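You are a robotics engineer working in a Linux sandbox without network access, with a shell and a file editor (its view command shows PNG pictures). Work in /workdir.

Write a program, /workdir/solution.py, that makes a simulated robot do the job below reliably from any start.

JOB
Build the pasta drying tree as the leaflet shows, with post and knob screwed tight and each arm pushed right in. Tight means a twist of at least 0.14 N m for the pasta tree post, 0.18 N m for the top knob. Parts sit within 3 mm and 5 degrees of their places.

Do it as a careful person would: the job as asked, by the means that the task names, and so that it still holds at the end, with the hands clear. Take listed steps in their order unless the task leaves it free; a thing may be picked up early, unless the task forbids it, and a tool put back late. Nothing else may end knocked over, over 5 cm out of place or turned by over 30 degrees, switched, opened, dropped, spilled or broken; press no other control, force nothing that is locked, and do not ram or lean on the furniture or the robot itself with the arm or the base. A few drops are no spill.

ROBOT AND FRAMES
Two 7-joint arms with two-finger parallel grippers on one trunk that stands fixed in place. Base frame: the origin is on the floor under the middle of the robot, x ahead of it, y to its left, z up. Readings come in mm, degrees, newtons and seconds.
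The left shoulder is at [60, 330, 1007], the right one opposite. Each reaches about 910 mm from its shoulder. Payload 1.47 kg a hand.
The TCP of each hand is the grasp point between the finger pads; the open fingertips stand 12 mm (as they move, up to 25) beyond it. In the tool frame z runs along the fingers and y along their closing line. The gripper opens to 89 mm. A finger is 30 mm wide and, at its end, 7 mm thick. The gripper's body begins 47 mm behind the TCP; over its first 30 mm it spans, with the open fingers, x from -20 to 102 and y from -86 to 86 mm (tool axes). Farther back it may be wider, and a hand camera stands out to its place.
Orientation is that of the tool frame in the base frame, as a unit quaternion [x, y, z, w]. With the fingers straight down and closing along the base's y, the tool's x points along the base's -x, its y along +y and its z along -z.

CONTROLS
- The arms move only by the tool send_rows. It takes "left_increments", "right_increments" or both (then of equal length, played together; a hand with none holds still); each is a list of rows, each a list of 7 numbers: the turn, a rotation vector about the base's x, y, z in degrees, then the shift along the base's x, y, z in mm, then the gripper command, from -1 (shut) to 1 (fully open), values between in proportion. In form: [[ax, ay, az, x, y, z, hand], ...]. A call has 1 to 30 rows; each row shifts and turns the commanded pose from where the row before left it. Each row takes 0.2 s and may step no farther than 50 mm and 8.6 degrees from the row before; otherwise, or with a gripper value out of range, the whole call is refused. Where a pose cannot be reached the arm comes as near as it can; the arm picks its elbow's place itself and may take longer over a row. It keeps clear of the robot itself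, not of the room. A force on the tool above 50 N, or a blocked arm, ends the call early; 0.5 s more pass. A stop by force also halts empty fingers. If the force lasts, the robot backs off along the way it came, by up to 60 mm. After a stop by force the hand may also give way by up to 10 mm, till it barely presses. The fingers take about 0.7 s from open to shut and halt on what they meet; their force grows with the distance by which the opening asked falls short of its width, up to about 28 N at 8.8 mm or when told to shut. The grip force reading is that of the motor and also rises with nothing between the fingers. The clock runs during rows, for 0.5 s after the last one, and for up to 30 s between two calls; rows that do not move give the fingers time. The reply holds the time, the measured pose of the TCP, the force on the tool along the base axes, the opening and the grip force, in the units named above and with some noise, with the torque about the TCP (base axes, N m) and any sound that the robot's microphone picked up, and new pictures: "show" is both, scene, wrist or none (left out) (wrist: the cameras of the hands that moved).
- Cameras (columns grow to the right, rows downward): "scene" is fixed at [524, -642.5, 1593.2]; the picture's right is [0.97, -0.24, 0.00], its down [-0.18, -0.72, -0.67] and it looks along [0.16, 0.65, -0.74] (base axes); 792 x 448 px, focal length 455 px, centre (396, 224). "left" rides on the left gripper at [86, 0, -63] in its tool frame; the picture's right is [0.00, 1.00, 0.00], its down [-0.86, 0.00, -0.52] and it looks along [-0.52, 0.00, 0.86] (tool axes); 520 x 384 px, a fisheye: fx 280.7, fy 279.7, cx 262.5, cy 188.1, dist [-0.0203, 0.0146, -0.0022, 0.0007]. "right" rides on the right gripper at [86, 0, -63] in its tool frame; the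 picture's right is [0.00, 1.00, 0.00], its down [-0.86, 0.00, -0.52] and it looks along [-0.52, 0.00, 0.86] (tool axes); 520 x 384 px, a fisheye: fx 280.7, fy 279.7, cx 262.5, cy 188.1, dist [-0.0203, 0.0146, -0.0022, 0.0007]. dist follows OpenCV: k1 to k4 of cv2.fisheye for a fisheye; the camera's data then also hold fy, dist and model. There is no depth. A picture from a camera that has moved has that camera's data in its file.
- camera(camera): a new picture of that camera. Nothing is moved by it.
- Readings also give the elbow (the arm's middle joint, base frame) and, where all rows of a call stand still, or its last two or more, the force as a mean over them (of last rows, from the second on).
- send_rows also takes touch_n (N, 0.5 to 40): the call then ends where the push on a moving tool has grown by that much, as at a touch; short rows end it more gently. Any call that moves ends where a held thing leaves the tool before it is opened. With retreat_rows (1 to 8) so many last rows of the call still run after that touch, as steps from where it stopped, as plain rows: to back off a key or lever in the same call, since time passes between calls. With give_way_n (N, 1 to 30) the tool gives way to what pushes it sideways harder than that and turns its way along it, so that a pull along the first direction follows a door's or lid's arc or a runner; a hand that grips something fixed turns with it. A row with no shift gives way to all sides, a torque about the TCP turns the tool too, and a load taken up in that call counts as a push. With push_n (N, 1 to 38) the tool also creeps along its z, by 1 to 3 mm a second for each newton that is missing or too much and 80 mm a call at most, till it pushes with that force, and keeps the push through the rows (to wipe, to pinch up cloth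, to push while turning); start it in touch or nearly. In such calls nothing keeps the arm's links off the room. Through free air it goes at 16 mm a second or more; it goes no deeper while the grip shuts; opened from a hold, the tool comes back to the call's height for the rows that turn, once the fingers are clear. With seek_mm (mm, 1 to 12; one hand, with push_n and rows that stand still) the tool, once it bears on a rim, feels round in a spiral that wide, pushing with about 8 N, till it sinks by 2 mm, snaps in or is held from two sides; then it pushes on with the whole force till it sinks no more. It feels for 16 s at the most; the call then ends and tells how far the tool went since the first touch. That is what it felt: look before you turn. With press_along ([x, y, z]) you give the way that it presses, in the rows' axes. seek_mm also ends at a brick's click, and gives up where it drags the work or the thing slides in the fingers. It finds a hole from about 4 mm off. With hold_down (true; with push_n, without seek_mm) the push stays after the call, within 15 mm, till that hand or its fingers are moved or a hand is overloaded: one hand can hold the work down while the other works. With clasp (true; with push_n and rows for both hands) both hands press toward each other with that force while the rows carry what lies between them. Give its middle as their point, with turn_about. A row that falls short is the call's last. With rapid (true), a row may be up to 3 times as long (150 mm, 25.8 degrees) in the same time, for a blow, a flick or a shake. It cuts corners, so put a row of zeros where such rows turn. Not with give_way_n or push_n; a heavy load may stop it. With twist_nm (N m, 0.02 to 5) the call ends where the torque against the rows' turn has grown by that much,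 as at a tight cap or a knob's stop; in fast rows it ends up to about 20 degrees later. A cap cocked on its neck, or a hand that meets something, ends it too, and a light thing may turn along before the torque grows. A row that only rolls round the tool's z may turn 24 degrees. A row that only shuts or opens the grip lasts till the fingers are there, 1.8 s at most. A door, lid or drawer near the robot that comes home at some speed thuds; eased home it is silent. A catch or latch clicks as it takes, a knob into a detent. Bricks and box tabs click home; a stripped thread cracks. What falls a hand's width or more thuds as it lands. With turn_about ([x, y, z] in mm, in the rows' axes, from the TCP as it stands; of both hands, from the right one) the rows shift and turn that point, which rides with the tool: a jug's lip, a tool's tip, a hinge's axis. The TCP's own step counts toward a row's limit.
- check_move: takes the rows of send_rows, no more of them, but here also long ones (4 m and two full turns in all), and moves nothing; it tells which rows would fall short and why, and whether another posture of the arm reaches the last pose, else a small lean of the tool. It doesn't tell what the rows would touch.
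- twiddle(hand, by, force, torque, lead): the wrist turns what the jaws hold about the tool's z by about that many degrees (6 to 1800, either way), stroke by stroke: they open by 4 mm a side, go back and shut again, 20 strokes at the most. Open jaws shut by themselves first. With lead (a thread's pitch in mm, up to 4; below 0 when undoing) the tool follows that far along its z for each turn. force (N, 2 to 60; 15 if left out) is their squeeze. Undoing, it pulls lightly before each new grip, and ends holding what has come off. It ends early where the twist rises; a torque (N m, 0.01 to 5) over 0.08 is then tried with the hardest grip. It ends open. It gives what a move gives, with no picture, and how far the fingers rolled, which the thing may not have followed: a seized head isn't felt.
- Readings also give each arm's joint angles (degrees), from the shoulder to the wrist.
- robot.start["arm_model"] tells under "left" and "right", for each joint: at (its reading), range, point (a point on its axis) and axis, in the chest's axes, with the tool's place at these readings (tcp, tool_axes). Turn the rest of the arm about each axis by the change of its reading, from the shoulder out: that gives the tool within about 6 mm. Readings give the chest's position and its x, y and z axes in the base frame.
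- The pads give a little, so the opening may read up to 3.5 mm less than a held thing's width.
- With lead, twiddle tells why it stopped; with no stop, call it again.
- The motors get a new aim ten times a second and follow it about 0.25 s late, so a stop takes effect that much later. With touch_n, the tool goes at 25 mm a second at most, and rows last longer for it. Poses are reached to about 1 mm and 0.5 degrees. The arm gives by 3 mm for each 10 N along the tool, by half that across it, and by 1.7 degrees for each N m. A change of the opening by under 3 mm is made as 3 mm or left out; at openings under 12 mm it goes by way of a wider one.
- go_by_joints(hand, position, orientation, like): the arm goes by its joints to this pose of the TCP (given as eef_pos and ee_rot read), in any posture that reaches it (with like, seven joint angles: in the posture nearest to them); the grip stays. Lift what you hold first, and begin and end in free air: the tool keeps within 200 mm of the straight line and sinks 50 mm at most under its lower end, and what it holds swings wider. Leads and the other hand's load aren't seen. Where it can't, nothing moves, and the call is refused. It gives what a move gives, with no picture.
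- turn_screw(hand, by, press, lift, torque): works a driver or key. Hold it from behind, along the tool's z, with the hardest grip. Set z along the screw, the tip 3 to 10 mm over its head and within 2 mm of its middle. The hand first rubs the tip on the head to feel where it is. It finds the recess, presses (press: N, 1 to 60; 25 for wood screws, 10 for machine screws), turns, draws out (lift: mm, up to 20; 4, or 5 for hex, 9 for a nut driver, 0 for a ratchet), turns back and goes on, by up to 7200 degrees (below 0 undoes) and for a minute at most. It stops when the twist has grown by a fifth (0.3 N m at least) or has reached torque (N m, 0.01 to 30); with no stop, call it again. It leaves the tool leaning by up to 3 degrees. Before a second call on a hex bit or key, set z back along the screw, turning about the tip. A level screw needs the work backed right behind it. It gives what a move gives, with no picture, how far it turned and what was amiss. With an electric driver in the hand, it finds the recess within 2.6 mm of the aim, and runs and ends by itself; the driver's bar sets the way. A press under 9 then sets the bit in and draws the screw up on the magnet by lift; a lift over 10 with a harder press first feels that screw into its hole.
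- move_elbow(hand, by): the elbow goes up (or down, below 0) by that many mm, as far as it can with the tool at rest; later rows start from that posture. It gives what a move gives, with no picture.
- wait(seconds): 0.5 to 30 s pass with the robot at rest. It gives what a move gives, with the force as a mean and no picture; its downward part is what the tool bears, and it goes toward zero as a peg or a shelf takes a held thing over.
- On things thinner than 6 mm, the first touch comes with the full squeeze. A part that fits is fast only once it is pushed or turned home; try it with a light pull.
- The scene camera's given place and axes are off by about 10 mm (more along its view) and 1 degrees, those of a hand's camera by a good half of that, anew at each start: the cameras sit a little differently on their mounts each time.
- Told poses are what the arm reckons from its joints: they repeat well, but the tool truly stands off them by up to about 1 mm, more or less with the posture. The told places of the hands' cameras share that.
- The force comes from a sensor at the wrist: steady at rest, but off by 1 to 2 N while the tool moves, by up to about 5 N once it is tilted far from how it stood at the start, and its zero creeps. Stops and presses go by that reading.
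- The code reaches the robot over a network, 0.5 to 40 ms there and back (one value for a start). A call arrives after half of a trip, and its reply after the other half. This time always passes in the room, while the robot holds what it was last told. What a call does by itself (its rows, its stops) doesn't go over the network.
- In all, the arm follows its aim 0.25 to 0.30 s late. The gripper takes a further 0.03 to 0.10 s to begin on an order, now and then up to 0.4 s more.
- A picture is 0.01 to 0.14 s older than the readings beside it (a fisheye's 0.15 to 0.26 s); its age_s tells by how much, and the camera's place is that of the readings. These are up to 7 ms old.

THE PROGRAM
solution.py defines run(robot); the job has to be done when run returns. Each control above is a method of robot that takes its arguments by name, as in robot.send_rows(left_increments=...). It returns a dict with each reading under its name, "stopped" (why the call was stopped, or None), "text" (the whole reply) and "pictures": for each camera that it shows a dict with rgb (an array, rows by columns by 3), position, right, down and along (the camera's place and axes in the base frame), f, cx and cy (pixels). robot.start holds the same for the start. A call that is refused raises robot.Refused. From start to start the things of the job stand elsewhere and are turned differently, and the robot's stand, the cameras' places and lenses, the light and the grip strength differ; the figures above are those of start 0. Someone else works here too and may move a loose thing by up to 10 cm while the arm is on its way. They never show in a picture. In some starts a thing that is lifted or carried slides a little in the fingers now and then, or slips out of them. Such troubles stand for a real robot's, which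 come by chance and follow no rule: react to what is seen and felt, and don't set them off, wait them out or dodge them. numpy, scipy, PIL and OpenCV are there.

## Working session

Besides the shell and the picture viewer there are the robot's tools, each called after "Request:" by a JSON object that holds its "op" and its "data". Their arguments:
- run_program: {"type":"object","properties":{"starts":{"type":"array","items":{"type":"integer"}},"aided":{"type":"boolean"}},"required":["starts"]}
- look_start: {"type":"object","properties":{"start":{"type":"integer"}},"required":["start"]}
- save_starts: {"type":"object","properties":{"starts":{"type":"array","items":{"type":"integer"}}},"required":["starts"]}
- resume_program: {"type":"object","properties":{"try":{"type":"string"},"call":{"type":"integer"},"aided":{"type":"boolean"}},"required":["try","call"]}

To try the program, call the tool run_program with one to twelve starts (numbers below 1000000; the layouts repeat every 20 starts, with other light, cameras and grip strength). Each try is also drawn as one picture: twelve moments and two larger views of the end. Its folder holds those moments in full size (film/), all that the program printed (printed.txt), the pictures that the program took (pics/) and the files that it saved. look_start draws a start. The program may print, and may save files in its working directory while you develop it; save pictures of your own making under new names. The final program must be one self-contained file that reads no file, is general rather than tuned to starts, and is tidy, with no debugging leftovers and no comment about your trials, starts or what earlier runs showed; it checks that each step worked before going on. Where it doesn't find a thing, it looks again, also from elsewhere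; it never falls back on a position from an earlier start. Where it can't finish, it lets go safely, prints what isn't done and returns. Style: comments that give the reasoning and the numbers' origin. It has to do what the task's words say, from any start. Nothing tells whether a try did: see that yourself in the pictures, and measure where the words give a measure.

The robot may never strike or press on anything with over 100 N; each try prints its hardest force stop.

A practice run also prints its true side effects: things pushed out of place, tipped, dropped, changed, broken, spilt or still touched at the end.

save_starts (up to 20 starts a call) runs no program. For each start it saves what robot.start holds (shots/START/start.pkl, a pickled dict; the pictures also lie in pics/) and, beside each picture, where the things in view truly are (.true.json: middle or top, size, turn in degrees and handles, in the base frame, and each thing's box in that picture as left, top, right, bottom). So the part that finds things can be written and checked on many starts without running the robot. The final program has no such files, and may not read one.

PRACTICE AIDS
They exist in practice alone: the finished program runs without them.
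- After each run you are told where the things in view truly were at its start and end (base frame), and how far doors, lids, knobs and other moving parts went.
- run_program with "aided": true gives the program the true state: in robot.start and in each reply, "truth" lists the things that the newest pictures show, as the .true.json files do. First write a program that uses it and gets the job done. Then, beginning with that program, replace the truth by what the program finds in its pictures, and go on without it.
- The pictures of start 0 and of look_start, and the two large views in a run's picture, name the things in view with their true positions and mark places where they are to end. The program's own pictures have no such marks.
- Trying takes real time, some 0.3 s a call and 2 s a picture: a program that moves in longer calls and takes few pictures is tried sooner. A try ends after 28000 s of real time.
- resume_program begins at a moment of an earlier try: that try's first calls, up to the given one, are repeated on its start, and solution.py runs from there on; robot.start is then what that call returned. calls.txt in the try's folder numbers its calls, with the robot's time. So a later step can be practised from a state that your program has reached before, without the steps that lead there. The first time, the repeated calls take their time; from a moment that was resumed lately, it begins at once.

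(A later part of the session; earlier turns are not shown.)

```bash
cd /workdir && ls -la . src dev runs && cat src/a_geo.py src/b_parts.py
```

```text
.:
total 48
drwxr-xr-x  9 agent agent 4096 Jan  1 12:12 .
drwxr-xr-x 22 root  root  4096 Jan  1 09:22 ..
drwxr-xr-x  2 agent agent 4096 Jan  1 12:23 dev
drwxr-xr-x  2 agent agent 4096 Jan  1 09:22 pics
drwxr-xr-x 34 agent agent 4096 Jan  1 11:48 runs
drwxr-xr-x 22 agent agent 4096 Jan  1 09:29 shots
-rw-r--r--  1 agent agent 9669 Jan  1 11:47 solution.py
drwxr-xr-x  2 agent agent 4096 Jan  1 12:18 src
drwxr-xr-x  3 agent agent 4096 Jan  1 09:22 start0
drwxr-xr-x  2 agent agent 4096 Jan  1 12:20 v

dev:
total 156
drwxr-xr-x 2 agent agent 4096 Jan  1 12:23 .
drwxr-xr-x 9 agent agent 4096 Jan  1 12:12 ..
-rw-r--r-- 1 agent agent 2216 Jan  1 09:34 base0.py
-rw-r--r-- 1 agent agent 5592 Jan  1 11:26 base1.py
-rw-r--r-- 1 agent agent 4242 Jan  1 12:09 cal0.py
-rw-r--r-- 1 agent agent 1970 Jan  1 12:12 cal1.py
-rw-r--r-- 1 agent agent 3203 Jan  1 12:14 cal2.py
-rw-r--r-- 1 agent agent  709 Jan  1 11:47 chg.py
-rw-r--r-- 1 agent agent 1886 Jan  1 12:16 col.py
-rw-r--r-- 1 agent agent  537 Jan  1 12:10 crop.py
-rw-r--r-- 1 agent agent 3396 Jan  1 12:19 dims.py
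-rw-r--r-- 1 agent agent 1330 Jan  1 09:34 e1.py
-rw-r--r-- 1 agent agent 1245 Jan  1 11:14 e10.py
-rw-r--r-- 1 agent agent 1018 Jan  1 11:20 e11.py
-rw-r--r-- 1 agent agent 1495 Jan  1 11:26 e12.py
-rw-r--r-- 1 agent agent 1492 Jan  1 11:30 e13.py
-rw-r--r-- 1 agent agent 2195 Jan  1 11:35 e14.py
-rw-r--r-- 1 agent agent 3496 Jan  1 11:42 e15.py
-rw-r--r-- 1 agent agent 4077 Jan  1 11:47 e16.py
-rw-r--r-- 1 agent agent  929 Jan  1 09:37 e2.py
-rw-r--r-- 1 agent agent  935 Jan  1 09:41 e3.py
-rw-r--r-- 1 agent agent  701 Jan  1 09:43 e4.py
-rw-r--r-- 1 agent agent  965 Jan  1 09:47 e5.py
-rw-r--r-- 1 agent agent 1357 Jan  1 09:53 e6.py
-rw-r--r-- 1 agent agent 1074 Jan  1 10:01 e7.py
-rw-r--r-- 1 agent agent  957 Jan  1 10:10 e8.py
-rw-r--r-- 1 agent agent  831 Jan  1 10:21 e9.py
-rw-r--r-- 1 agent agent 1311 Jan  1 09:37 kin.py
-rw-r--r-- 1 agent agent  257 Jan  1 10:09 lg.sh
-rw-r--r-- 1 agent agent  584 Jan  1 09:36 mont.py
-rw-r--r-- 1 agent agent 3418 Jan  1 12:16 mounts.pkl
-rw-r--r-- 1 agent agent 1171 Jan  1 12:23 r2.py
-rw-r--r-- 1 agent agent 1426 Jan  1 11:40 reach.py
-rw-r--r-- 1 agent agent 1995 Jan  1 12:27 t1.py
-rw-r--r-- 1 agent agent  448 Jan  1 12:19 t2.py
-rw-r--r-- 1 agent agent 3736 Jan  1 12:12 vis0.py
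-rw-r--r-- 1 agent agent 1988 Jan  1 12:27 vlib.py

runs:
total 136
drwxr-xr-x 34 agent agent 4096 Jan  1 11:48 .
drwxr-xr-x  9 agent agent 4096 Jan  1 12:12 ..
drwxr-xr-x  4 agent agent 4096 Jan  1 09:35 002_start0
drwxr-xr-x  4 agent agent 4096 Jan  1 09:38 003_start0
drwxr-xr-x  4 agent agent 4096 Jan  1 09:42 004_start0
drwxr-xr-x  4 agent agent 4096 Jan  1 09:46 005_start0
drwxr-xr-x  4 agent agent 4096 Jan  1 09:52 006_start0
drwxr-xr-x  4 agent agent 4096 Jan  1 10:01 007_start0
drwxr-xr-x  4 agent agent 4096 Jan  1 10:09 008_start0
drwxr-xr-x  4 agent agent 4096 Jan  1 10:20 009_start0
drwxr-xr-x  4 agent agent 4096 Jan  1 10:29 010_start0
drwxr-xr-x  4 agent agent 4096 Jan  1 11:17 011_start0
drwxr-xr-x  4 agent agent 4096 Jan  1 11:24 012_start0
drwxr-xr-x  4 agent agent 4096 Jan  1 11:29 013_start0
drwxr-xr-x  4 agent agent 4096 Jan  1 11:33 014_start0
drwxr-xr-x  4 agent agent 4096 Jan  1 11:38 015_start0
drwxr-xr-x  4 agent agent 4096 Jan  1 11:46 016_start1
drwxr-xr-x  4 agent agent 4096 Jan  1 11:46 016_start2
drwxr-xr-x  4 agent agent 4096 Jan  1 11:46 016_start3
drwxr-xr-x  4 agent agent 4096 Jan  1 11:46 016_start4
drwxr-xr-x  4 agent agent 4096 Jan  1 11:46 016_start5
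drwxr-xr-x  4 agent agent 4096 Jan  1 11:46 016_start6
drwxr-xr-x  4 agent agent 4096 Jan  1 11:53 017_start10
drwxr-xr-x  4 agent agent 4096 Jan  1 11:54 017_start11
drwxr-xr-x  4 agent agent 4096 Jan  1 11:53 017_start12
drwxr-xr-x  4 agent agent 4096 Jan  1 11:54 017_start13
drwxr-xr-x  4 agent agent 4096 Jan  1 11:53 017_start14
drwxr-xr-x  4 agent agent 4096 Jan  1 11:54 017_start15
drwxr-xr-x  4 agent agent 4096 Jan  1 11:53 017_start16
drwxr-xr-x  4 agent agent 4096 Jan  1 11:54 017_start17
drwxr-xr-x  4 agent agent 4096 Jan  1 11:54 017_start18
drwxr-xr-x  4 agent agent 4096 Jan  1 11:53 017_start7
drwxr-xr-x  4 agent agent 4096 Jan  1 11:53 017_start8
drwxr-xr-x  4 agent agent 4096 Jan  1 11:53 017_start9

src:
total 40
drwxr-xr-x 2 agent agent  4096 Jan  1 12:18 .
drwxr-xr-x 9 agent agent  4096 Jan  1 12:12 ..
-rw-r--r-- 1 agent agent  2503 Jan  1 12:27 a_geo.py
-rw-r--r-- 1 agent agent  4185 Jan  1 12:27 b_parts.py
-rw-r--r-- 1 agent agent 17006 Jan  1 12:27 c_view.py
import cv2
import numpy as np
from scipy.spatial import ConvexHull
from scipy.spatial.transform import Rotation

UP = np.array([0.0, 0.0, 1.0])
LEFT, RIGHT = "left", "right"


# ---------------------------------------------------------------- geometry

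def vec(*values):
    return np.array(values, float)


def norm(v):
    return float(np.linalg.norm(v))


def unit(v):
    return np.asarray(v, float) / np.linalg.norm(v, axis=-1, keepdims=True)


def turn(axis, degrees):
    return Rotation.from_rotvec(np.asarray(axis, float) * degrees, degrees=True).as_matrix()


def turn_between(R_from, R_to):
    """Rotation vector (degrees, base axes) that takes one orientation to the other."""
    return Rotation.from_matrix(R_to @ R_from.T).as_rotvec(degrees=True)


def heading(azimuth):
    return vec(np.cos(np.radians(azimuth)), np.sin(np.radians(azimuth)), 0)


def azimuth_of(v):
    return float(np.degrees(np.arctan2(v[1], v[0])))


def wrap(angle, period=360.0):
    return (angle + period / 2) % period - period / 2


def at_height(p, z):
    return vec(p[0], p[1], z)


def lean(azimuth, tilt):
    """Tool orientation: fingers down, leaning `tilt` towards `azimuth`, closing level,
    with the camera on the upper, forward side."""
    return turn(UP, azimuth) @ turn([0, 1, 0], -tilt) @ np.diag([1.0, -1.0, -1.0])


class Pose:
    def __init__(self, p, R=np.eye(3)):
        self.p, self.R = np.array(p, float), np.array(R, float)

    def __call__(self, points):
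        return np.asarray(points, float) @ self.R.T + self.p

    def __mul__(self, other):
        return Pose(self(other.p), self.R @ other.R)

    def inverse(self):
        return Pose(-self.p @ self.R, self.R.T)

    def shifted(self, by):
        return Pose(self.p + by, self.R)

    def nudged(self, twist):
        """Shifted by twist[:3] (mm) and turned about its origin by twist[3:] (degrees)."""
        return Pose(self.p + twist[:3], turn(twist[3:], 1) @ self.R)

    def swung(self, centre, degrees):
        """Turned about the vertical line through `centre`."""
        R = turn(UP, degrees)
        return Pose(centre + R @ (self.p - centre), R @ self.R)

    @property
    def yaw(self):
        return azimuth_of(self.R[:, 0])

    @property
    def axis(self):
        return self.R[:, 2]


def standing(p, yaw=0.0):
    return Pose(p, turn(UP, yaw))


def lying(p, azimuth):
    """A part's pose with its axis level, pointing to `azimuth`."""
    return Pose(p, turn(UP, azimuth) @ turn([0, 1, 0], 90))


# ---------------------------------------------------------------- the parts
# Sizes (mm) were measured on the parts. A part is a few convex solids, each given by its corners,
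# about its own z axis, and marks: rims and creases with the normals of the faces they lie on.

def ring(radius, z, n=48, phase=0.0):
    a = np.radians(phase + np.arange(n) * 360 / n)
    return np.column_stack([radius * np.cos(a), radius * np.sin(a), np.full(n, float(z))])


def lathe(*profile, n=32):
    return np.vstack([ring(radius, z, n) for radius, z in profile])


def box(xs, ys, zs):
    return np.array([(x, y, z) for x in xs for y in ys for z in zs], float)


def rim(points, *normals):
    return np.vstack([points, points[:1]]), np.array(normals)


class Part:
    def __init__(self, name, colour, width, solids, marks=(), sides=0):
        self.name, self.colour, self.width = name, colour, width
        self.solids, self.marks, self.sides = solids, list(marks), sides
        self.faces = [np.unique(ConvexHull(s).equations.round(4), axis=0) for s in solids]
        heights = np.vstack(solids)[:, 2]
        self.low, self.high = heights.min(), heights.max()
        self.length = self.high - self.low

    def hides(self, eye, points, grown):
        """Which points lie in or behind the part, grown by that much (all in its own frame)."""
        hidden = np.zeros(len(points), bool)
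        for faces in self.faces:
            start = faces[:, :3] @ eye + faces[:, 3] - grown
            end = points @ faces[:, :3].T + faces[:, 3] - grown
            share = start / (start - end + 1e-12)
            enters = np.where(start > 0, np.where(end < 0, share, 2), 0).max(1)
            leaves = np.where((start < 0) & (end > 0), share, 1).min(1)
            hidden |= enters < leaves
        return hidden


def hub(name, sides, width):
    """A prism 26 high with a bore of 17 and a hole of 10.5 in each side; x goes through a hole."""
    radius = width / 2 / np.cos(np.pi / sides)
    top, bottom = (ring(radius, z, sides, -180 / sides) for z in (13, -13))
    marks = [rim(ring(8.5, 13), UP), rim(ring(8.5, -13), -UP)]
    for i in range(sides):
        face, before = heading(i * 360 / sides), heading((i - 1) * 360 / sides)
        marks += [rim(lying(face * width / 2, i * 360 / sides)(ring(5.25, 0, 24)), face),
                  (top[[i, (i + 1) % sides]], np.array([face, UP])),
                  (np.array([top[i], bottom[i]]), np.array([face, before]))]
    return Part(name, "dark", width, [np.vstack([top, bottom])], marks, sides)


def arm(name, length):
    return Part(name, "pale", 10, [lathe((5.05, -length / 2), (5.05, length / 2), n=24)])


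FOOT = Part("foot", "dark", 200, [lathe((100, 0), (100, 23), (95, 28), n=96)])
POST = Part("post", "pale", 26,
            [lathe((13.1, -130), (13.1, 20)), lathe((8.05, 20), (8.05, 112), (5.7, 115))])
HEX = hub("six-sided hub", 6, 56)
SQUARE = hub("square hub", 4, 54)
SPACER = Part("spacer", "pale", 27, [lathe((14.1, -22.3), (14.1, 22.3))],
              [rim(ring(r, 22.3 * end), UP * end) for r in (8.4, 14.1) for end in (1, -1)])
KNOB = Part("knob", "red", 33, [lathe((14.3, -17), (15.9, -12), (16.8, -6), (17.3, 0), (17, 6),
                                      (14.5, 11), (9.4, 14.5), (4, 17))])
LONG = arm("long arm", 190)
SHORT = arm("short arm", 135)

TABLE_Z, TRAY_Z = 740.0, 744.0
# Heights of the parts' origins in the finished tree: the foot is 28 thick, the post's shoulder
# is 150 above it, and the hubs (26), the spacer (45) and the knob (34) are stacked on that.
TREE_Z = {FOOT: TABLE_Z, POST: 898.0, HEX: 931.0, SPACER: 966.5, SQUARE: 1002.0, KNOB: 1032.0}


def finger_tip(gap):
    """How far the fingertips stand beyond the TCP: they swing on links 57 long."""
    return np.sqrt(57 ** 2 - (gap / 2 - 8) ** 2) - 32


def gripper_boxes(gap):
    """Pad, knuckle and links of the finger on the +y side, as (xs, ys, zs) in the tool frame."""
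    y, z = gap / 2, finger_tip(gap)
    return [((-15, 15), (y, y + 8), (z - 52, z)),
            ((-11, 11), (y, y + 15), (z - 60, z - 18)),
            ((-19, 19), (0.7 * y, y + 22), (z - 85, z - 48)),
            ((-12, 12), (y, y + 45), (z - 90, z - 60))]
```

```bash
cd /workdir && cat src/c_view.py && cat dev/t1.py && cat dev/vlib.py
```

```text
# ---------------------------------------------------------------- pictures

class View:
    """One picture of a hand camera, with the tool's pose and the fingers' gap at the time."""

    def __init__(self, picture, tool, gap, mount, tint):
        axes = np.column_stack([picture[key] for key in ("right", "down", "along")])
        self.told = Pose(picture["position"], Rotation.from_matrix(axes).as_matrix())
        self.focal = vec(picture["f"], picture["fy"])
        self.centre = vec(picture["cx"], picture["cy"])
        self.dist = np.array(picture["dist"])
        self.picture, self.rgb, self.tool, self.gap = picture, picture["rgb"], tool, gap
        self.remount(mount)

        r, g, b = cv2.split(cv2.GaussianBlur(self.rgb.astype(np.float32), (0, 0), 0.7))
        # Colour counts more than brightness in an edge, so shadows' borders are weak.
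        self.tones = cv2.merge([r - b, r - g, 0.2 * (r + g + b)])
        # Log ratios don't change with the light's strength. Warmth: trays -0.2, fingers 0.1,
        # woods over 0.4. Redness over that of the table (`tint`): dark wood 0.24, knob over 0.5.
        red, yellow = np.log((r + 8) / (g + 8)), np.log((g + 8) / (b + 8))
        self.warm = np.clip((red + yellow - 0.15) / 0.2, 0, 1)
        self.redness = red - 0.65 * yellow
        dark = np.clip((self.redness - tint - 0.08) / 0.1, 0, 1)
        bright = np.clip((self.redness - tint - 0.36) / 0.14, 0, 1)
        self.colours = {"pale": self.warm * (1 - dark), "dark": self.warm * (dark - bright),
                        "red": bright}

        # What the fingers, the lens's rim and the palm (at the bottom) hide. Before the mount
        # is known the fingers may stand 25 pixels off.
        mask = self.cover([tool(box(*b) * [1, side, 1]) for b in gripper_boxes(gap)
                           for side in (1, -1)], 3 if mount.any() else 25)
        rows, columns = np.indices(mask.shape)
        mask[np.hypot(columns - self.centre[0], rows - self.centre[1]) > 285] = 1
        mask[:3] = mask[-22:] = mask[:, :3] = mask[:, -3:] = 1
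        self.blind = np.float32(mask)

    def remount(self, mount):
        """`mount` corrects the camera's told place: shift (mm) and turn (degrees), own axes."""
        self.eye = self.told * Pose(mount[:3], turn(mount[3:], 1))

    def project(self, points):
        q = (points - self.eye.p) @ self.eye.R
        r = np.hypot(q[..., 0], q[..., 1]) + 1e-9
        angle = np.arctan2(r, q[..., 2])
        scale = angle * (1 + np.polyval([*self.dist[::-1], 0], angle ** 2)) / r
        return q[..., :2] * scale[..., None] * self.focal + self.centre

    @staticmethod
    def sample(image, pixels, outside=0.0):
        grid = np.float32(pixels).reshape(-1, pixels.shape[-2], 2)
        values = cv2.remap(image, grid, None, cv2.INTER_LINEAR, borderValue=outside)
        return values.reshape(pixels.shape[:-1] + image.shape[2:])

    def sees(self, points, others=()):
        """Which points are in the picture and behind neither the hand nor `others`."""
        seen = self.sample(self.blind, self.project(points), 1.0) < 0.1
        for part, pose in others:
            back = pose.inverse()
            seen &= ~part.hides(back(self.eye.p), back(points), 1.0)
        return seen

    def spread(self, line, step):
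        """Points about `step` pixels apart along a polyline, with its direction there."""
        lengths = np.linalg.norm(np.diff(self.project(line), axis=0), axis=1) + 1e-9
        ends = np.cumsum(lengths)
        at = np.arange(min(step, ends[-1]) / 2, ends[-1], step)
        i = np.searchsorted(ends, at)
        side = line[i + 1] - line[i]
        return line[i + 1] - side * ((ends[i] - at) / lengths[i])[:, None], unit(side)

    def silhouette(self, corners, step):
        """The outline of a convex solid: the hull of its corners as seen from the camera."""
        rays = unit(corners - self.eye.p)
        ahead = unit(rays.mean(0))
        across = unit(np.cross(self.eye.R[:, 1], ahead))
        flat = rays @ np.column_stack([across, np.cross(ahead, across)])
        flat *= 1000 / np.maximum(rays @ ahead, 0.02)[:, None]
        hull = cv2.convexHull(np.float32(flat), returnPoints=False)[:, 0]
        return self.spread(corners[np.append(hull, hull[0])], step)

    def cover(self, solids, margin=0):
        """The mask of the pixels that these solids fill."""
        mask = np.zeros(self.rgb.shape[:2], np.uint8)
        for corners in solids:
            outline = self.project(self.silhouette(corners, 3)[0])
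            cv2.fillPoly(mask, [np.int32(np.round(outline))], 1)
        return cv2.dilate(mask, np.ones((2 * margin + 1,) * 2, np.uint8))

    def contour(self, part, pose, others=(), step=2.0):
        """Points of the part's outline and marks that can be seen, with their directions."""
        pieces = [self.silhouette(pose(solid), step) for solid in part.solids]
        for line, normals in part.marks:
            line = pose(line)
            if np.all(normals @ pose.R.T @ unit(self.eye.p - line.mean(0)) > 0.25):
                pieces.append(self.spread(line, step))
        points, ways = (np.vstack(arrays) for arrays in zip(*pieces))
        seen = self.sees(points, others)
        if len(part.solids) > 1:
            back = pose.inverse()
            seen &= ~part.hides(back(self.eye.p), back(points), -0.3)
        return points[seen], ways[seen]

    def edges(self, points, ways, reach):
        """The strongest edge near each point, across its line: pixel, normal and strength."""
        pixels = self.project(points)
        normals = unit(self.project(points + 0.1 * ways) - pixels + 1e-12)[:, ::-1] * [1, -1]
        steps = np.arange(-reach - 1.5, reach + 1.6, 0.5)
        profile = self.sample(self.tones, pixels[:, None] + steps[:, None] * normals[:, None])
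        slope = np.linalg.norm(profile[:, 3:] - profile[:, :-3], axis=2)
        steps = steps[:-3] + 0.75
        peaks = slope[:, 1:-1] * (slope[:, 1:-1] >= slope[:, :-2]) * (slope[:, 1:-1] > slope[:, 2:])
        k = np.argmax(peaks / (1 + (steps[1:-1] / reach) ** 2), axis=1)
        n = np.arange(len(points))
        a, b, c = slope[n, k], slope[n, k + 1], slope[n, k + 2]
        offset = steps[k + 1] + 0.25 * np.clip((a - c) / np.minimum(a - 2 * b + c, -1e-6), -1, 1)
        return pixels + offset[:, None] * normals, normals, peaks[n, k]


# ---------------------------------------------------------------- fitting shapes to edges

def shifts(size, *ways):
    return [np.r_[size * np.asarray(way, float), 0, 0, 0] for way in ways]


def turns(size, *axes):
    return [np.r_[0, 0, 0, size * np.asarray(axis, float)] for axis in axes]


# Twists (shift, turn) that a fit may use; their size is about what the start may be off by.
SLIDE, RISE, SPIN = shifts(5, [1, 0, 0], [0, 1, 0]), shifts(3, UP), turns(5, UP)
WEAK_EDGE = 6.0     # the grain of the picture makes slopes of up to about 5


def robust_step(residuals, count, strength, reach):
    """One linearised least-squares step that discounts weak edges and far ones."""
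    r = residuals(np.zeros(count))
    J = np.column_stack([(residuals(e * 0.01) - r) / 0.01 for e in np.eye(count)])
    x = np.zeros(count)
    for _ in range(10):
        w = np.clip(strength / 20, 0, 1) / (1 + ((r + J @ x) / (0.45 * reach)) ** 2) ** 2
        x = -np.linalg.solve(J.T @ (J * w[:, None]) + 0.5 * np.eye(count), J.T @ (w * r))
    return x


def narrowing(reach):
    return [r for r in (16, 11, 7, 5, 3) if r <= reach] + [2, 2]


def agreement(view, part, pose, others=()):
    """The share of the visible contour that has an edge. The part's two ends and two flanks
    count alike, else any long strip would pass for an arm."""
    points, ways = view.contour(part, pose, others)
    if len(points) < 20:
        return 0.0
    pixels, normals, strength = view.edges(points, ways, 2)
    at = view.project(points)
    good = (np.linalg.norm(pixels - at, axis=1) < 1.0) & (strength > WEAK_EDGE)
    if abs(pose.axis[2]) > 0.7:
        return float(good.mean())
    local = pose.inverse()(points)
    flank = np.abs(ways @ pose.axis) > 0.7
    side = np.where(flank, (points - pose.p) @ np.cross(pose.axis, view.eye.p - pose.p), local[:, 2])
    groups = [good[(flank == f) & ((side > 0) == s)] for f in (0, 1) for s in (0, 1)]
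    shares = [g.mean() for g in groups if len(g) >= 3]
    return float(0.7 * np.mean(shares) + 0.3 * min(shares))


def fit(views, part, pose, freedom, reach=7, others=()):
    """Moves the part by the `freedom` twists till its contour lies on the pictures' edges.
    Returns the pose and its agreement with the last picture."""
    freedom = np.array(freedom)
    for r in narrowing(reach):
        matches = []
        for view in views:
            points, ways = view.contour(part, pose, others)
            if len(points) < 20:
                return pose, 0.0
            matches.append((view, pose.inverse()(points), *view.edges(points, ways, r)))

        def residuals(x):
            moved = pose.nudged(x @ freedom)
            return np.concatenate([np.sum((view.project(moved(local)) - pixels) * normals, 1)
                                   for view, local, pixels, normals, _ in matches])

        strength = np.concatenate([m[-1] for m in matches])
        pose = pose.nudged(robust_step(residuals, len(freedom), strength, r) @ freedom)
    return pose, agreement(views[-1], part, pose, others)


def colour_share(view, part, pose, others=()):
    """How much of the part's place has the part's colour; 0 if little of it is in view."""
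    solids = [pose(solid) for solid in part.solids]
    outline = np.vstack([view.silhouette(solid, 3)[0] for solid in solids])
    covered = view.cover([p(s) for other, p in others for s in other.solids])
    place = (view.cover(solids) > covered) & (view.blind < 0.5)
    if view.sees(outline, others).mean() < 0.3 or not place.any():
        return 0.0
    return float(view.colours[part.colour][place].mean())


def calibrate(views, foot):
    """The camera's mount from pictures of the foot taken with open fingers. The fingers tie
    the camera to the tool, the foot seen from several sides settles how it is turned.
    Returns the mount, the foot's pose and the worst agreement of a picture."""
    first = views[0]
    # The fingers are dark and stay put: the pictures' brightest pixels show them alone.
    fingers = View(dict(first.picture, rgb=np.max([v.rgb for v in views], axis=0)),
                   first.tool, first.gap, np.zeros(6), 0)
    y = first.gap / 2
    pads = [box((-14.75, 14.75), (s * (y + 0.45), s * (y + 8.1)), (-40, 11)) for s in (1, -1)]
    sizes = vec(6, 6, 6, 0.6, 0.6, 0.6, 8, 8)
    state = np.zeros(8)

    def apply(x):
        for view in views + [fingers]:
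            view.remount(x[:6])
        return vec(x[6], x[7], 0)

    for round_, reach in enumerate((16, 11, 7, 3, 7, 5, 3, 2, 2)):
        shift = apply(state)
        matches = []
        for view in views:
            points, ways = view.contour(FOOT, foot.shifted(shift))
            keep = points[:, 2] > (TABLE_Z + 5 if reach < 5 else 0)     # the base lies in shadow
            if keep.any():
                matches.append((view, points[keep] - shift, 1,
                                *view.edges(points[keep], ways[keep], reach)))
        for pad in pads if round_ > 3 else ():
            points, ways = fingers.silhouette(fingers.tool(pad), 1.0)
            local = fingers.tool.inverse()(points)
            # Only near its tip is the pad free of the knuckle; its corners are rounded.
            keep = ((local[:, 2] > np.where(local[:, 0] > 0, 2, -25))
                    & (np.linalg.norm(local[:, None] - pad, axis=2).min(1) > 1.5))
            matches.append((fingers, points[keep], 0,
                            *fingers.edges(points[keep], ways[keep], reach)))

        def residuals(x):
            moved = apply(state + x * sizes)
            return np.concatenate([np.sum((view.project(points + k * moved) - pixels) * normals, 1)
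                                   for view, points, k, pixels, normals, _ in matches])

        state += sizes * robust_step(residuals, 8, np.concatenate([m[-1] for m in matches]), reach)
    foot = foot.shifted(apply(state))
    return state[:6], foot, min(agreement(view, FOOT, foot) for view in views)


# ---------------------------------------------------------------- finding loose parts

def resting_poses(part):
    """The ways a part may rest, each as poses at the origin, one for each yaw to try."""
    def upright(step, period):
        return [standing([0, 0, TRAY_Z - part.low], a) for a in np.arange(0, period, step)]

    def on_side(step, period, z):
        return [lying([0, 0, z], a) for a in np.arange(0, period, step)]

    if part is FOOT:
        return [[standing([0, 0, TABLE_Z])]]
    if part is POST:            # the racks hold its axis 22 above the tray, an arm's 17
        return [on_side(3, 360, TRAY_Z + 22)]
    if part in (LONG, SHORT):
        return [on_side(3, 180, TRAY_Z + 17)]
    if part.sides:
        return [upright(10, 360 / part.sides)]
    return [upright(1, 1), on_side(20, 180 if part is SPACER else 360, TRAY_Z + part.width / 2)]


def footprint_kernel(part, pose, cell):
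    """Weights that give the colour within the part's footprint less that in a band round it."""
    half = int(np.abs(pose(np.vstack(part.solids))[:, :2]).max() / cell) + 5
    fine = np.zeros((4 * (2 * half + 1),) * 2, np.uint8)
    for solid in part.solids:
        corners = np.int32(np.round((pose(solid)[:, :2] / cell + half) * 4 + 1.5))
        cv2.fillConvexPoly(fine, cv2.convexHull(corners), 1)
    away = cv2.distanceTransform(1 - fine, cv2.DIST_L2, 3) * cell / 4
    inside, band = (cv2.resize(np.float32(m), None, fx=0.25, fy=0.25, interpolation=cv2.INTER_AREA)
                    for m in (fine, (away > 2) & (away < 8)))
    return inside / inside.sum() - band / band.sum()


def guesses(view, part, poses, count, others, cell=2.0):
    """The `count` places where the picture, seen from above, best shows the part's footprint."""
    xs, ys = np.arange(440, 1000, cell), view.eye.p[1] + np.arange(-420, 420, cell)
    level = poses[0](vec(0, 0, part.high if part.colour == "dark" else 0))[2]
    pixels = view.project(np.stack([*np.meshgrid(xs, ys), np.full((len(ys), len(xs)), level)], -1))
    hidden = np.maximum(view.blind, view.cover([p(s) for o, p in others for s in o.solids]))
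    plan = view.sample((view.colours[part.colour] - 0.3) * (1 - hidden), pixels)
    best, which = np.full(plan.shape, -1, np.float32), np.zeros(plan.shape, int)
    for i, pose in enumerate(poses):
        score = cv2.filter2D(plan, -1, footprint_kernel(part, pose, cell))
        which[score > best] = i
        best = np.maximum(best, score)
    found = []
    while len(found) < count and best.max() > 0.25:
        row, column = np.unravel_index(np.argmax(best), best.shape)
        pose = poses[which[row, column]].shifted(vec(xs[column], ys[row], 0))
        found.append(pose)
        for solid in part.solids:
            corners = cv2.convexHull(np.int32((pose(solid)[:, :2] - [xs[0], ys[0]]) / cell))
            cv2.fillConvexPoly(best, corners, -1)
            cv2.polylines(best, [corners], True, -1, 5)
    return found


def between_ends(view, part, pose):
    """Slides a long part along its axis to where most of it has its colour."""
    line = pose(np.outer(np.arange(part.low - 30, part.high + 30), UP))
    colour = view.sample((view.colours[part.colour] - 0.5) * (1 - view.blind), view.project(line))
    sums = np.convolve(colour, np.ones(int(part.length)), "valid")
    offsets = np.arange(len(sums)) - 30
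    return pose.shifted(pose.axis * offsets[np.argmax(sums - 0.02 * np.abs(offsets))])


def refit(view, part, pose, others=()):
    """Fits a resting part near `pose`. Returns the pose and a score, 0 if it isn't there."""
    freedom = SLIDE + (SPIN if part.sides or pose.axis[2] < 0.9 else [])
    pose, score = fit([view], part, pose, freedom, 7, others)
    if part.length > 100 and score < 0.9:
        again = fit([view], part, between_ends(view, part, pose), freedom, 5, others)
        pose, score = max((pose, score), again, key=lambda f: f[1])
    return pose, score if score > 0.62 and colour_share(view, part, pose, others) > 0.5 else 0.0


def find(view, part, count=1, others=()):
    """Up to `count` such parts in the picture, the clearest first."""
    fits = [refit(view, part, guess, others) for poses in resting_poses(part)
            for guess in guesses(view, part, poses, count + 2, others)]
    found = []
    for pose, score in sorted(fits, key=lambda f: -f[1]):
        if score and all(norm(pose.p - other.p) > 0.8 * part.width for other in found):
            found.append(pose)
    return found[:count]


def table_tint(view):
    """The redness of the table, which is most of what is warm in an overview."""
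    return float(np.median(view.redness[(view.warm > 0.9) & (view.blind < 0.5)]))

exec(open('dev/vlib.py').read())
E={}
for d in RUNS[int(sys.argv[1])::2]:
    for h in 'lr':
        vs=[load(f'{d}/c{h}{i}.pkl') for i in (0,1,3,5)]+[load(f'{d}/f{h}.pkl')]
        f=find(vs[0],FOOT)
        m,f,sc=calibrate(vs,f[0]); print(d,h,m-MOUNTS[d][vs[0].hand],round(sc,2),round(TINT[f'{d}/c{h}0.pkl'],2))
    for f,parts in (('cl0',[(FOOT,1),(POST,1),(LONG,6)]),('cr0',[(HEX,1),(SQUARE,1),(SPACER,1),(KNOB,1),(SHORT,4)])):
        v=load(f'{d}/{f}.pkl',MOUNTS[d]); t=time.time()
        for part,n in parts:
            F=find(v,part,n); T=true(v,KEY[part])
            if len(F)!=n: print(d,f,part.name,'found',len(F),'of',len(T))
            for p in F:
                x=min(T,key=lambda x:norm(p.p-x['centre'])); e=(p.p-x['centre'])[:2]
                s=refit(v,part,p)[1]
                yaw=p.yaw if p.axis[2]>.9 else azimuth_of(p.axis)
                ey=wrap(yaw-x['yaw'],{HEX:30,SQUARE:90}.get(part,90)) if part not in(FOOT,SPACER,KNOB) else 0
                E.setdefault(part.name,[]).append([*e,ey,s])
                if norm(e)>3 or abs(ey)>2 or (part in(SPACER,KNOB) and p.axis[2]<.9): print(d,f,part.name,e,ey,s,p.axis)
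    for f,part in (('j0post',POST),('j1six',HEX),('j2spacer',SPACER),('j3square',SQUARE),('j4knob',KNOB),('j5long',LONG),('j7short',SHORT)):
        for k in('h0','l','d'):
            try: v=load(f'{d}/{f}_{k}.pkl',MOUNTS[d])
            except FileNotFoundError: continue
            x=min(true(v,KEY[part]),key=lambda x:norm(v.tool.p-x['centre'])); c=vec(*x['centre'])
            if part is SPACER: c[2]=766.3
            p0=lying(c,x['yaw']+90*(part is POST)) if part.length>100 else standing(c,x['yaw']+(30 if 0 else 0))
            p,s=refit(v,part,p0.shifted(vec(1.5,1,0))); E.setdefault(part.name+k,[]).append([*(p.p-c)[:2],colour_share(v,part,p),s])
            if s<0.7: print(v.name,s,agreement(v,part,p),colour_share(v,part,p),p.p-c)
for k,a in sorted(E.items()): a=np.array(a); print(k,len(a),a.mean(0),a.std(0),a[:,3].min().round(2))
import pickle,glob,sys,time
for _f in ('a_geo','b_parts','c_view'): exec(open('/workdir/src/%s.py'%_f).read())
np.set_printoptions(precision=2,suppress=True,linewidth=200)
TINT={}
def load(f,mount=np.zeros(6),tint=None):
    d=pickle.load(open(f,'rb')); l=d['last']
    h=min(('left','right'),key=lambda h:norm(np.array(l[h+'_eef_pos'])-d['pic']['position']))
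    if isinstance(mount,dict): mount=mount[h]
    if tint is None:
        k=f.rsplit('/',1)[0]+'/c%s0.pkl'%h[0]
        if k not in TINT: TINT[k]=table_tint(load(k,mount,0))
        tint=TINT[k]
    v=View(d['pic'],Pose(l[h+'_eef_pos'],Rotation.from_quat(l[h+'_ee_rot']).as_matrix()),l[h+'_finger_gap'],mount,tint); v.truth=d['truth']; v.hand=h; v.name=f; return v
def true(v,n): return [x for x in v.truth if n in x['name']]
RUNS=sorted(glob.glob('runs/01[67]_start*'),key=lambda s:int(s.split('start')[1]))
MOUNTS=pickle.load(open('dev/mounts.pkl','rb'))
KEY={FOOT:'foot',POST:'post',HEX:'six',SQUARE:'square',SPACER:'spacer',KNOB:'knob',LONG:'long',SHORT:'short'}
def draw(v,things,sc=2,others=(),text=''):
    hidden=v.blind
    im=cv2.resize(v.rgb[...,::-1],None,fx=sc,fy=sc,interpolation=cv2.INTER_CUBIC)
    cs,_=cv2.findContours(cv2.resize(np.uint8(hidden),None,fx=sc,fy=sc),cv2.RETR_LIST,cv2.CHAIN_APPROX_NONE); cv2.drawContours(im,cs,-1,(255,0,255),1)
    for part,pose in things:
        P,W=v.contour(part,pose,[o for o in others if o[1] is not pose])
        if len(P)==0: continue
        px,n,s=v.edges(P,W,2); q=v.project(P); ok=(np.linalg.norm(px-q,axis=1)<0.9)&(s>WEAK_EDGE)
        for p,o in zip(q,ok): cv2.circle(im,tuple(np.int32(np.round((p+.5)*sc-.5))),1 if sc>2 else 0,(0,255,0) if o else (0,0,255),-1)
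    cv2.putText(im,v.name[5:-4]+' '+text,(4,16),0,0.55,(0,255,255),1)
    return im
def sheet(ims,cols,out='v/a.png'):
    h,w=ims[0].shape[:2]; M=np.zeros((h*-(-len(ims)//cols),w*cols,3),np.uint8)
    for k,i in enumerate(ims): M[k//cols*h:k//cols*h+h,k%cols*w:k%cols*w+w]=i
    cv2.imwrite(out,M)
```

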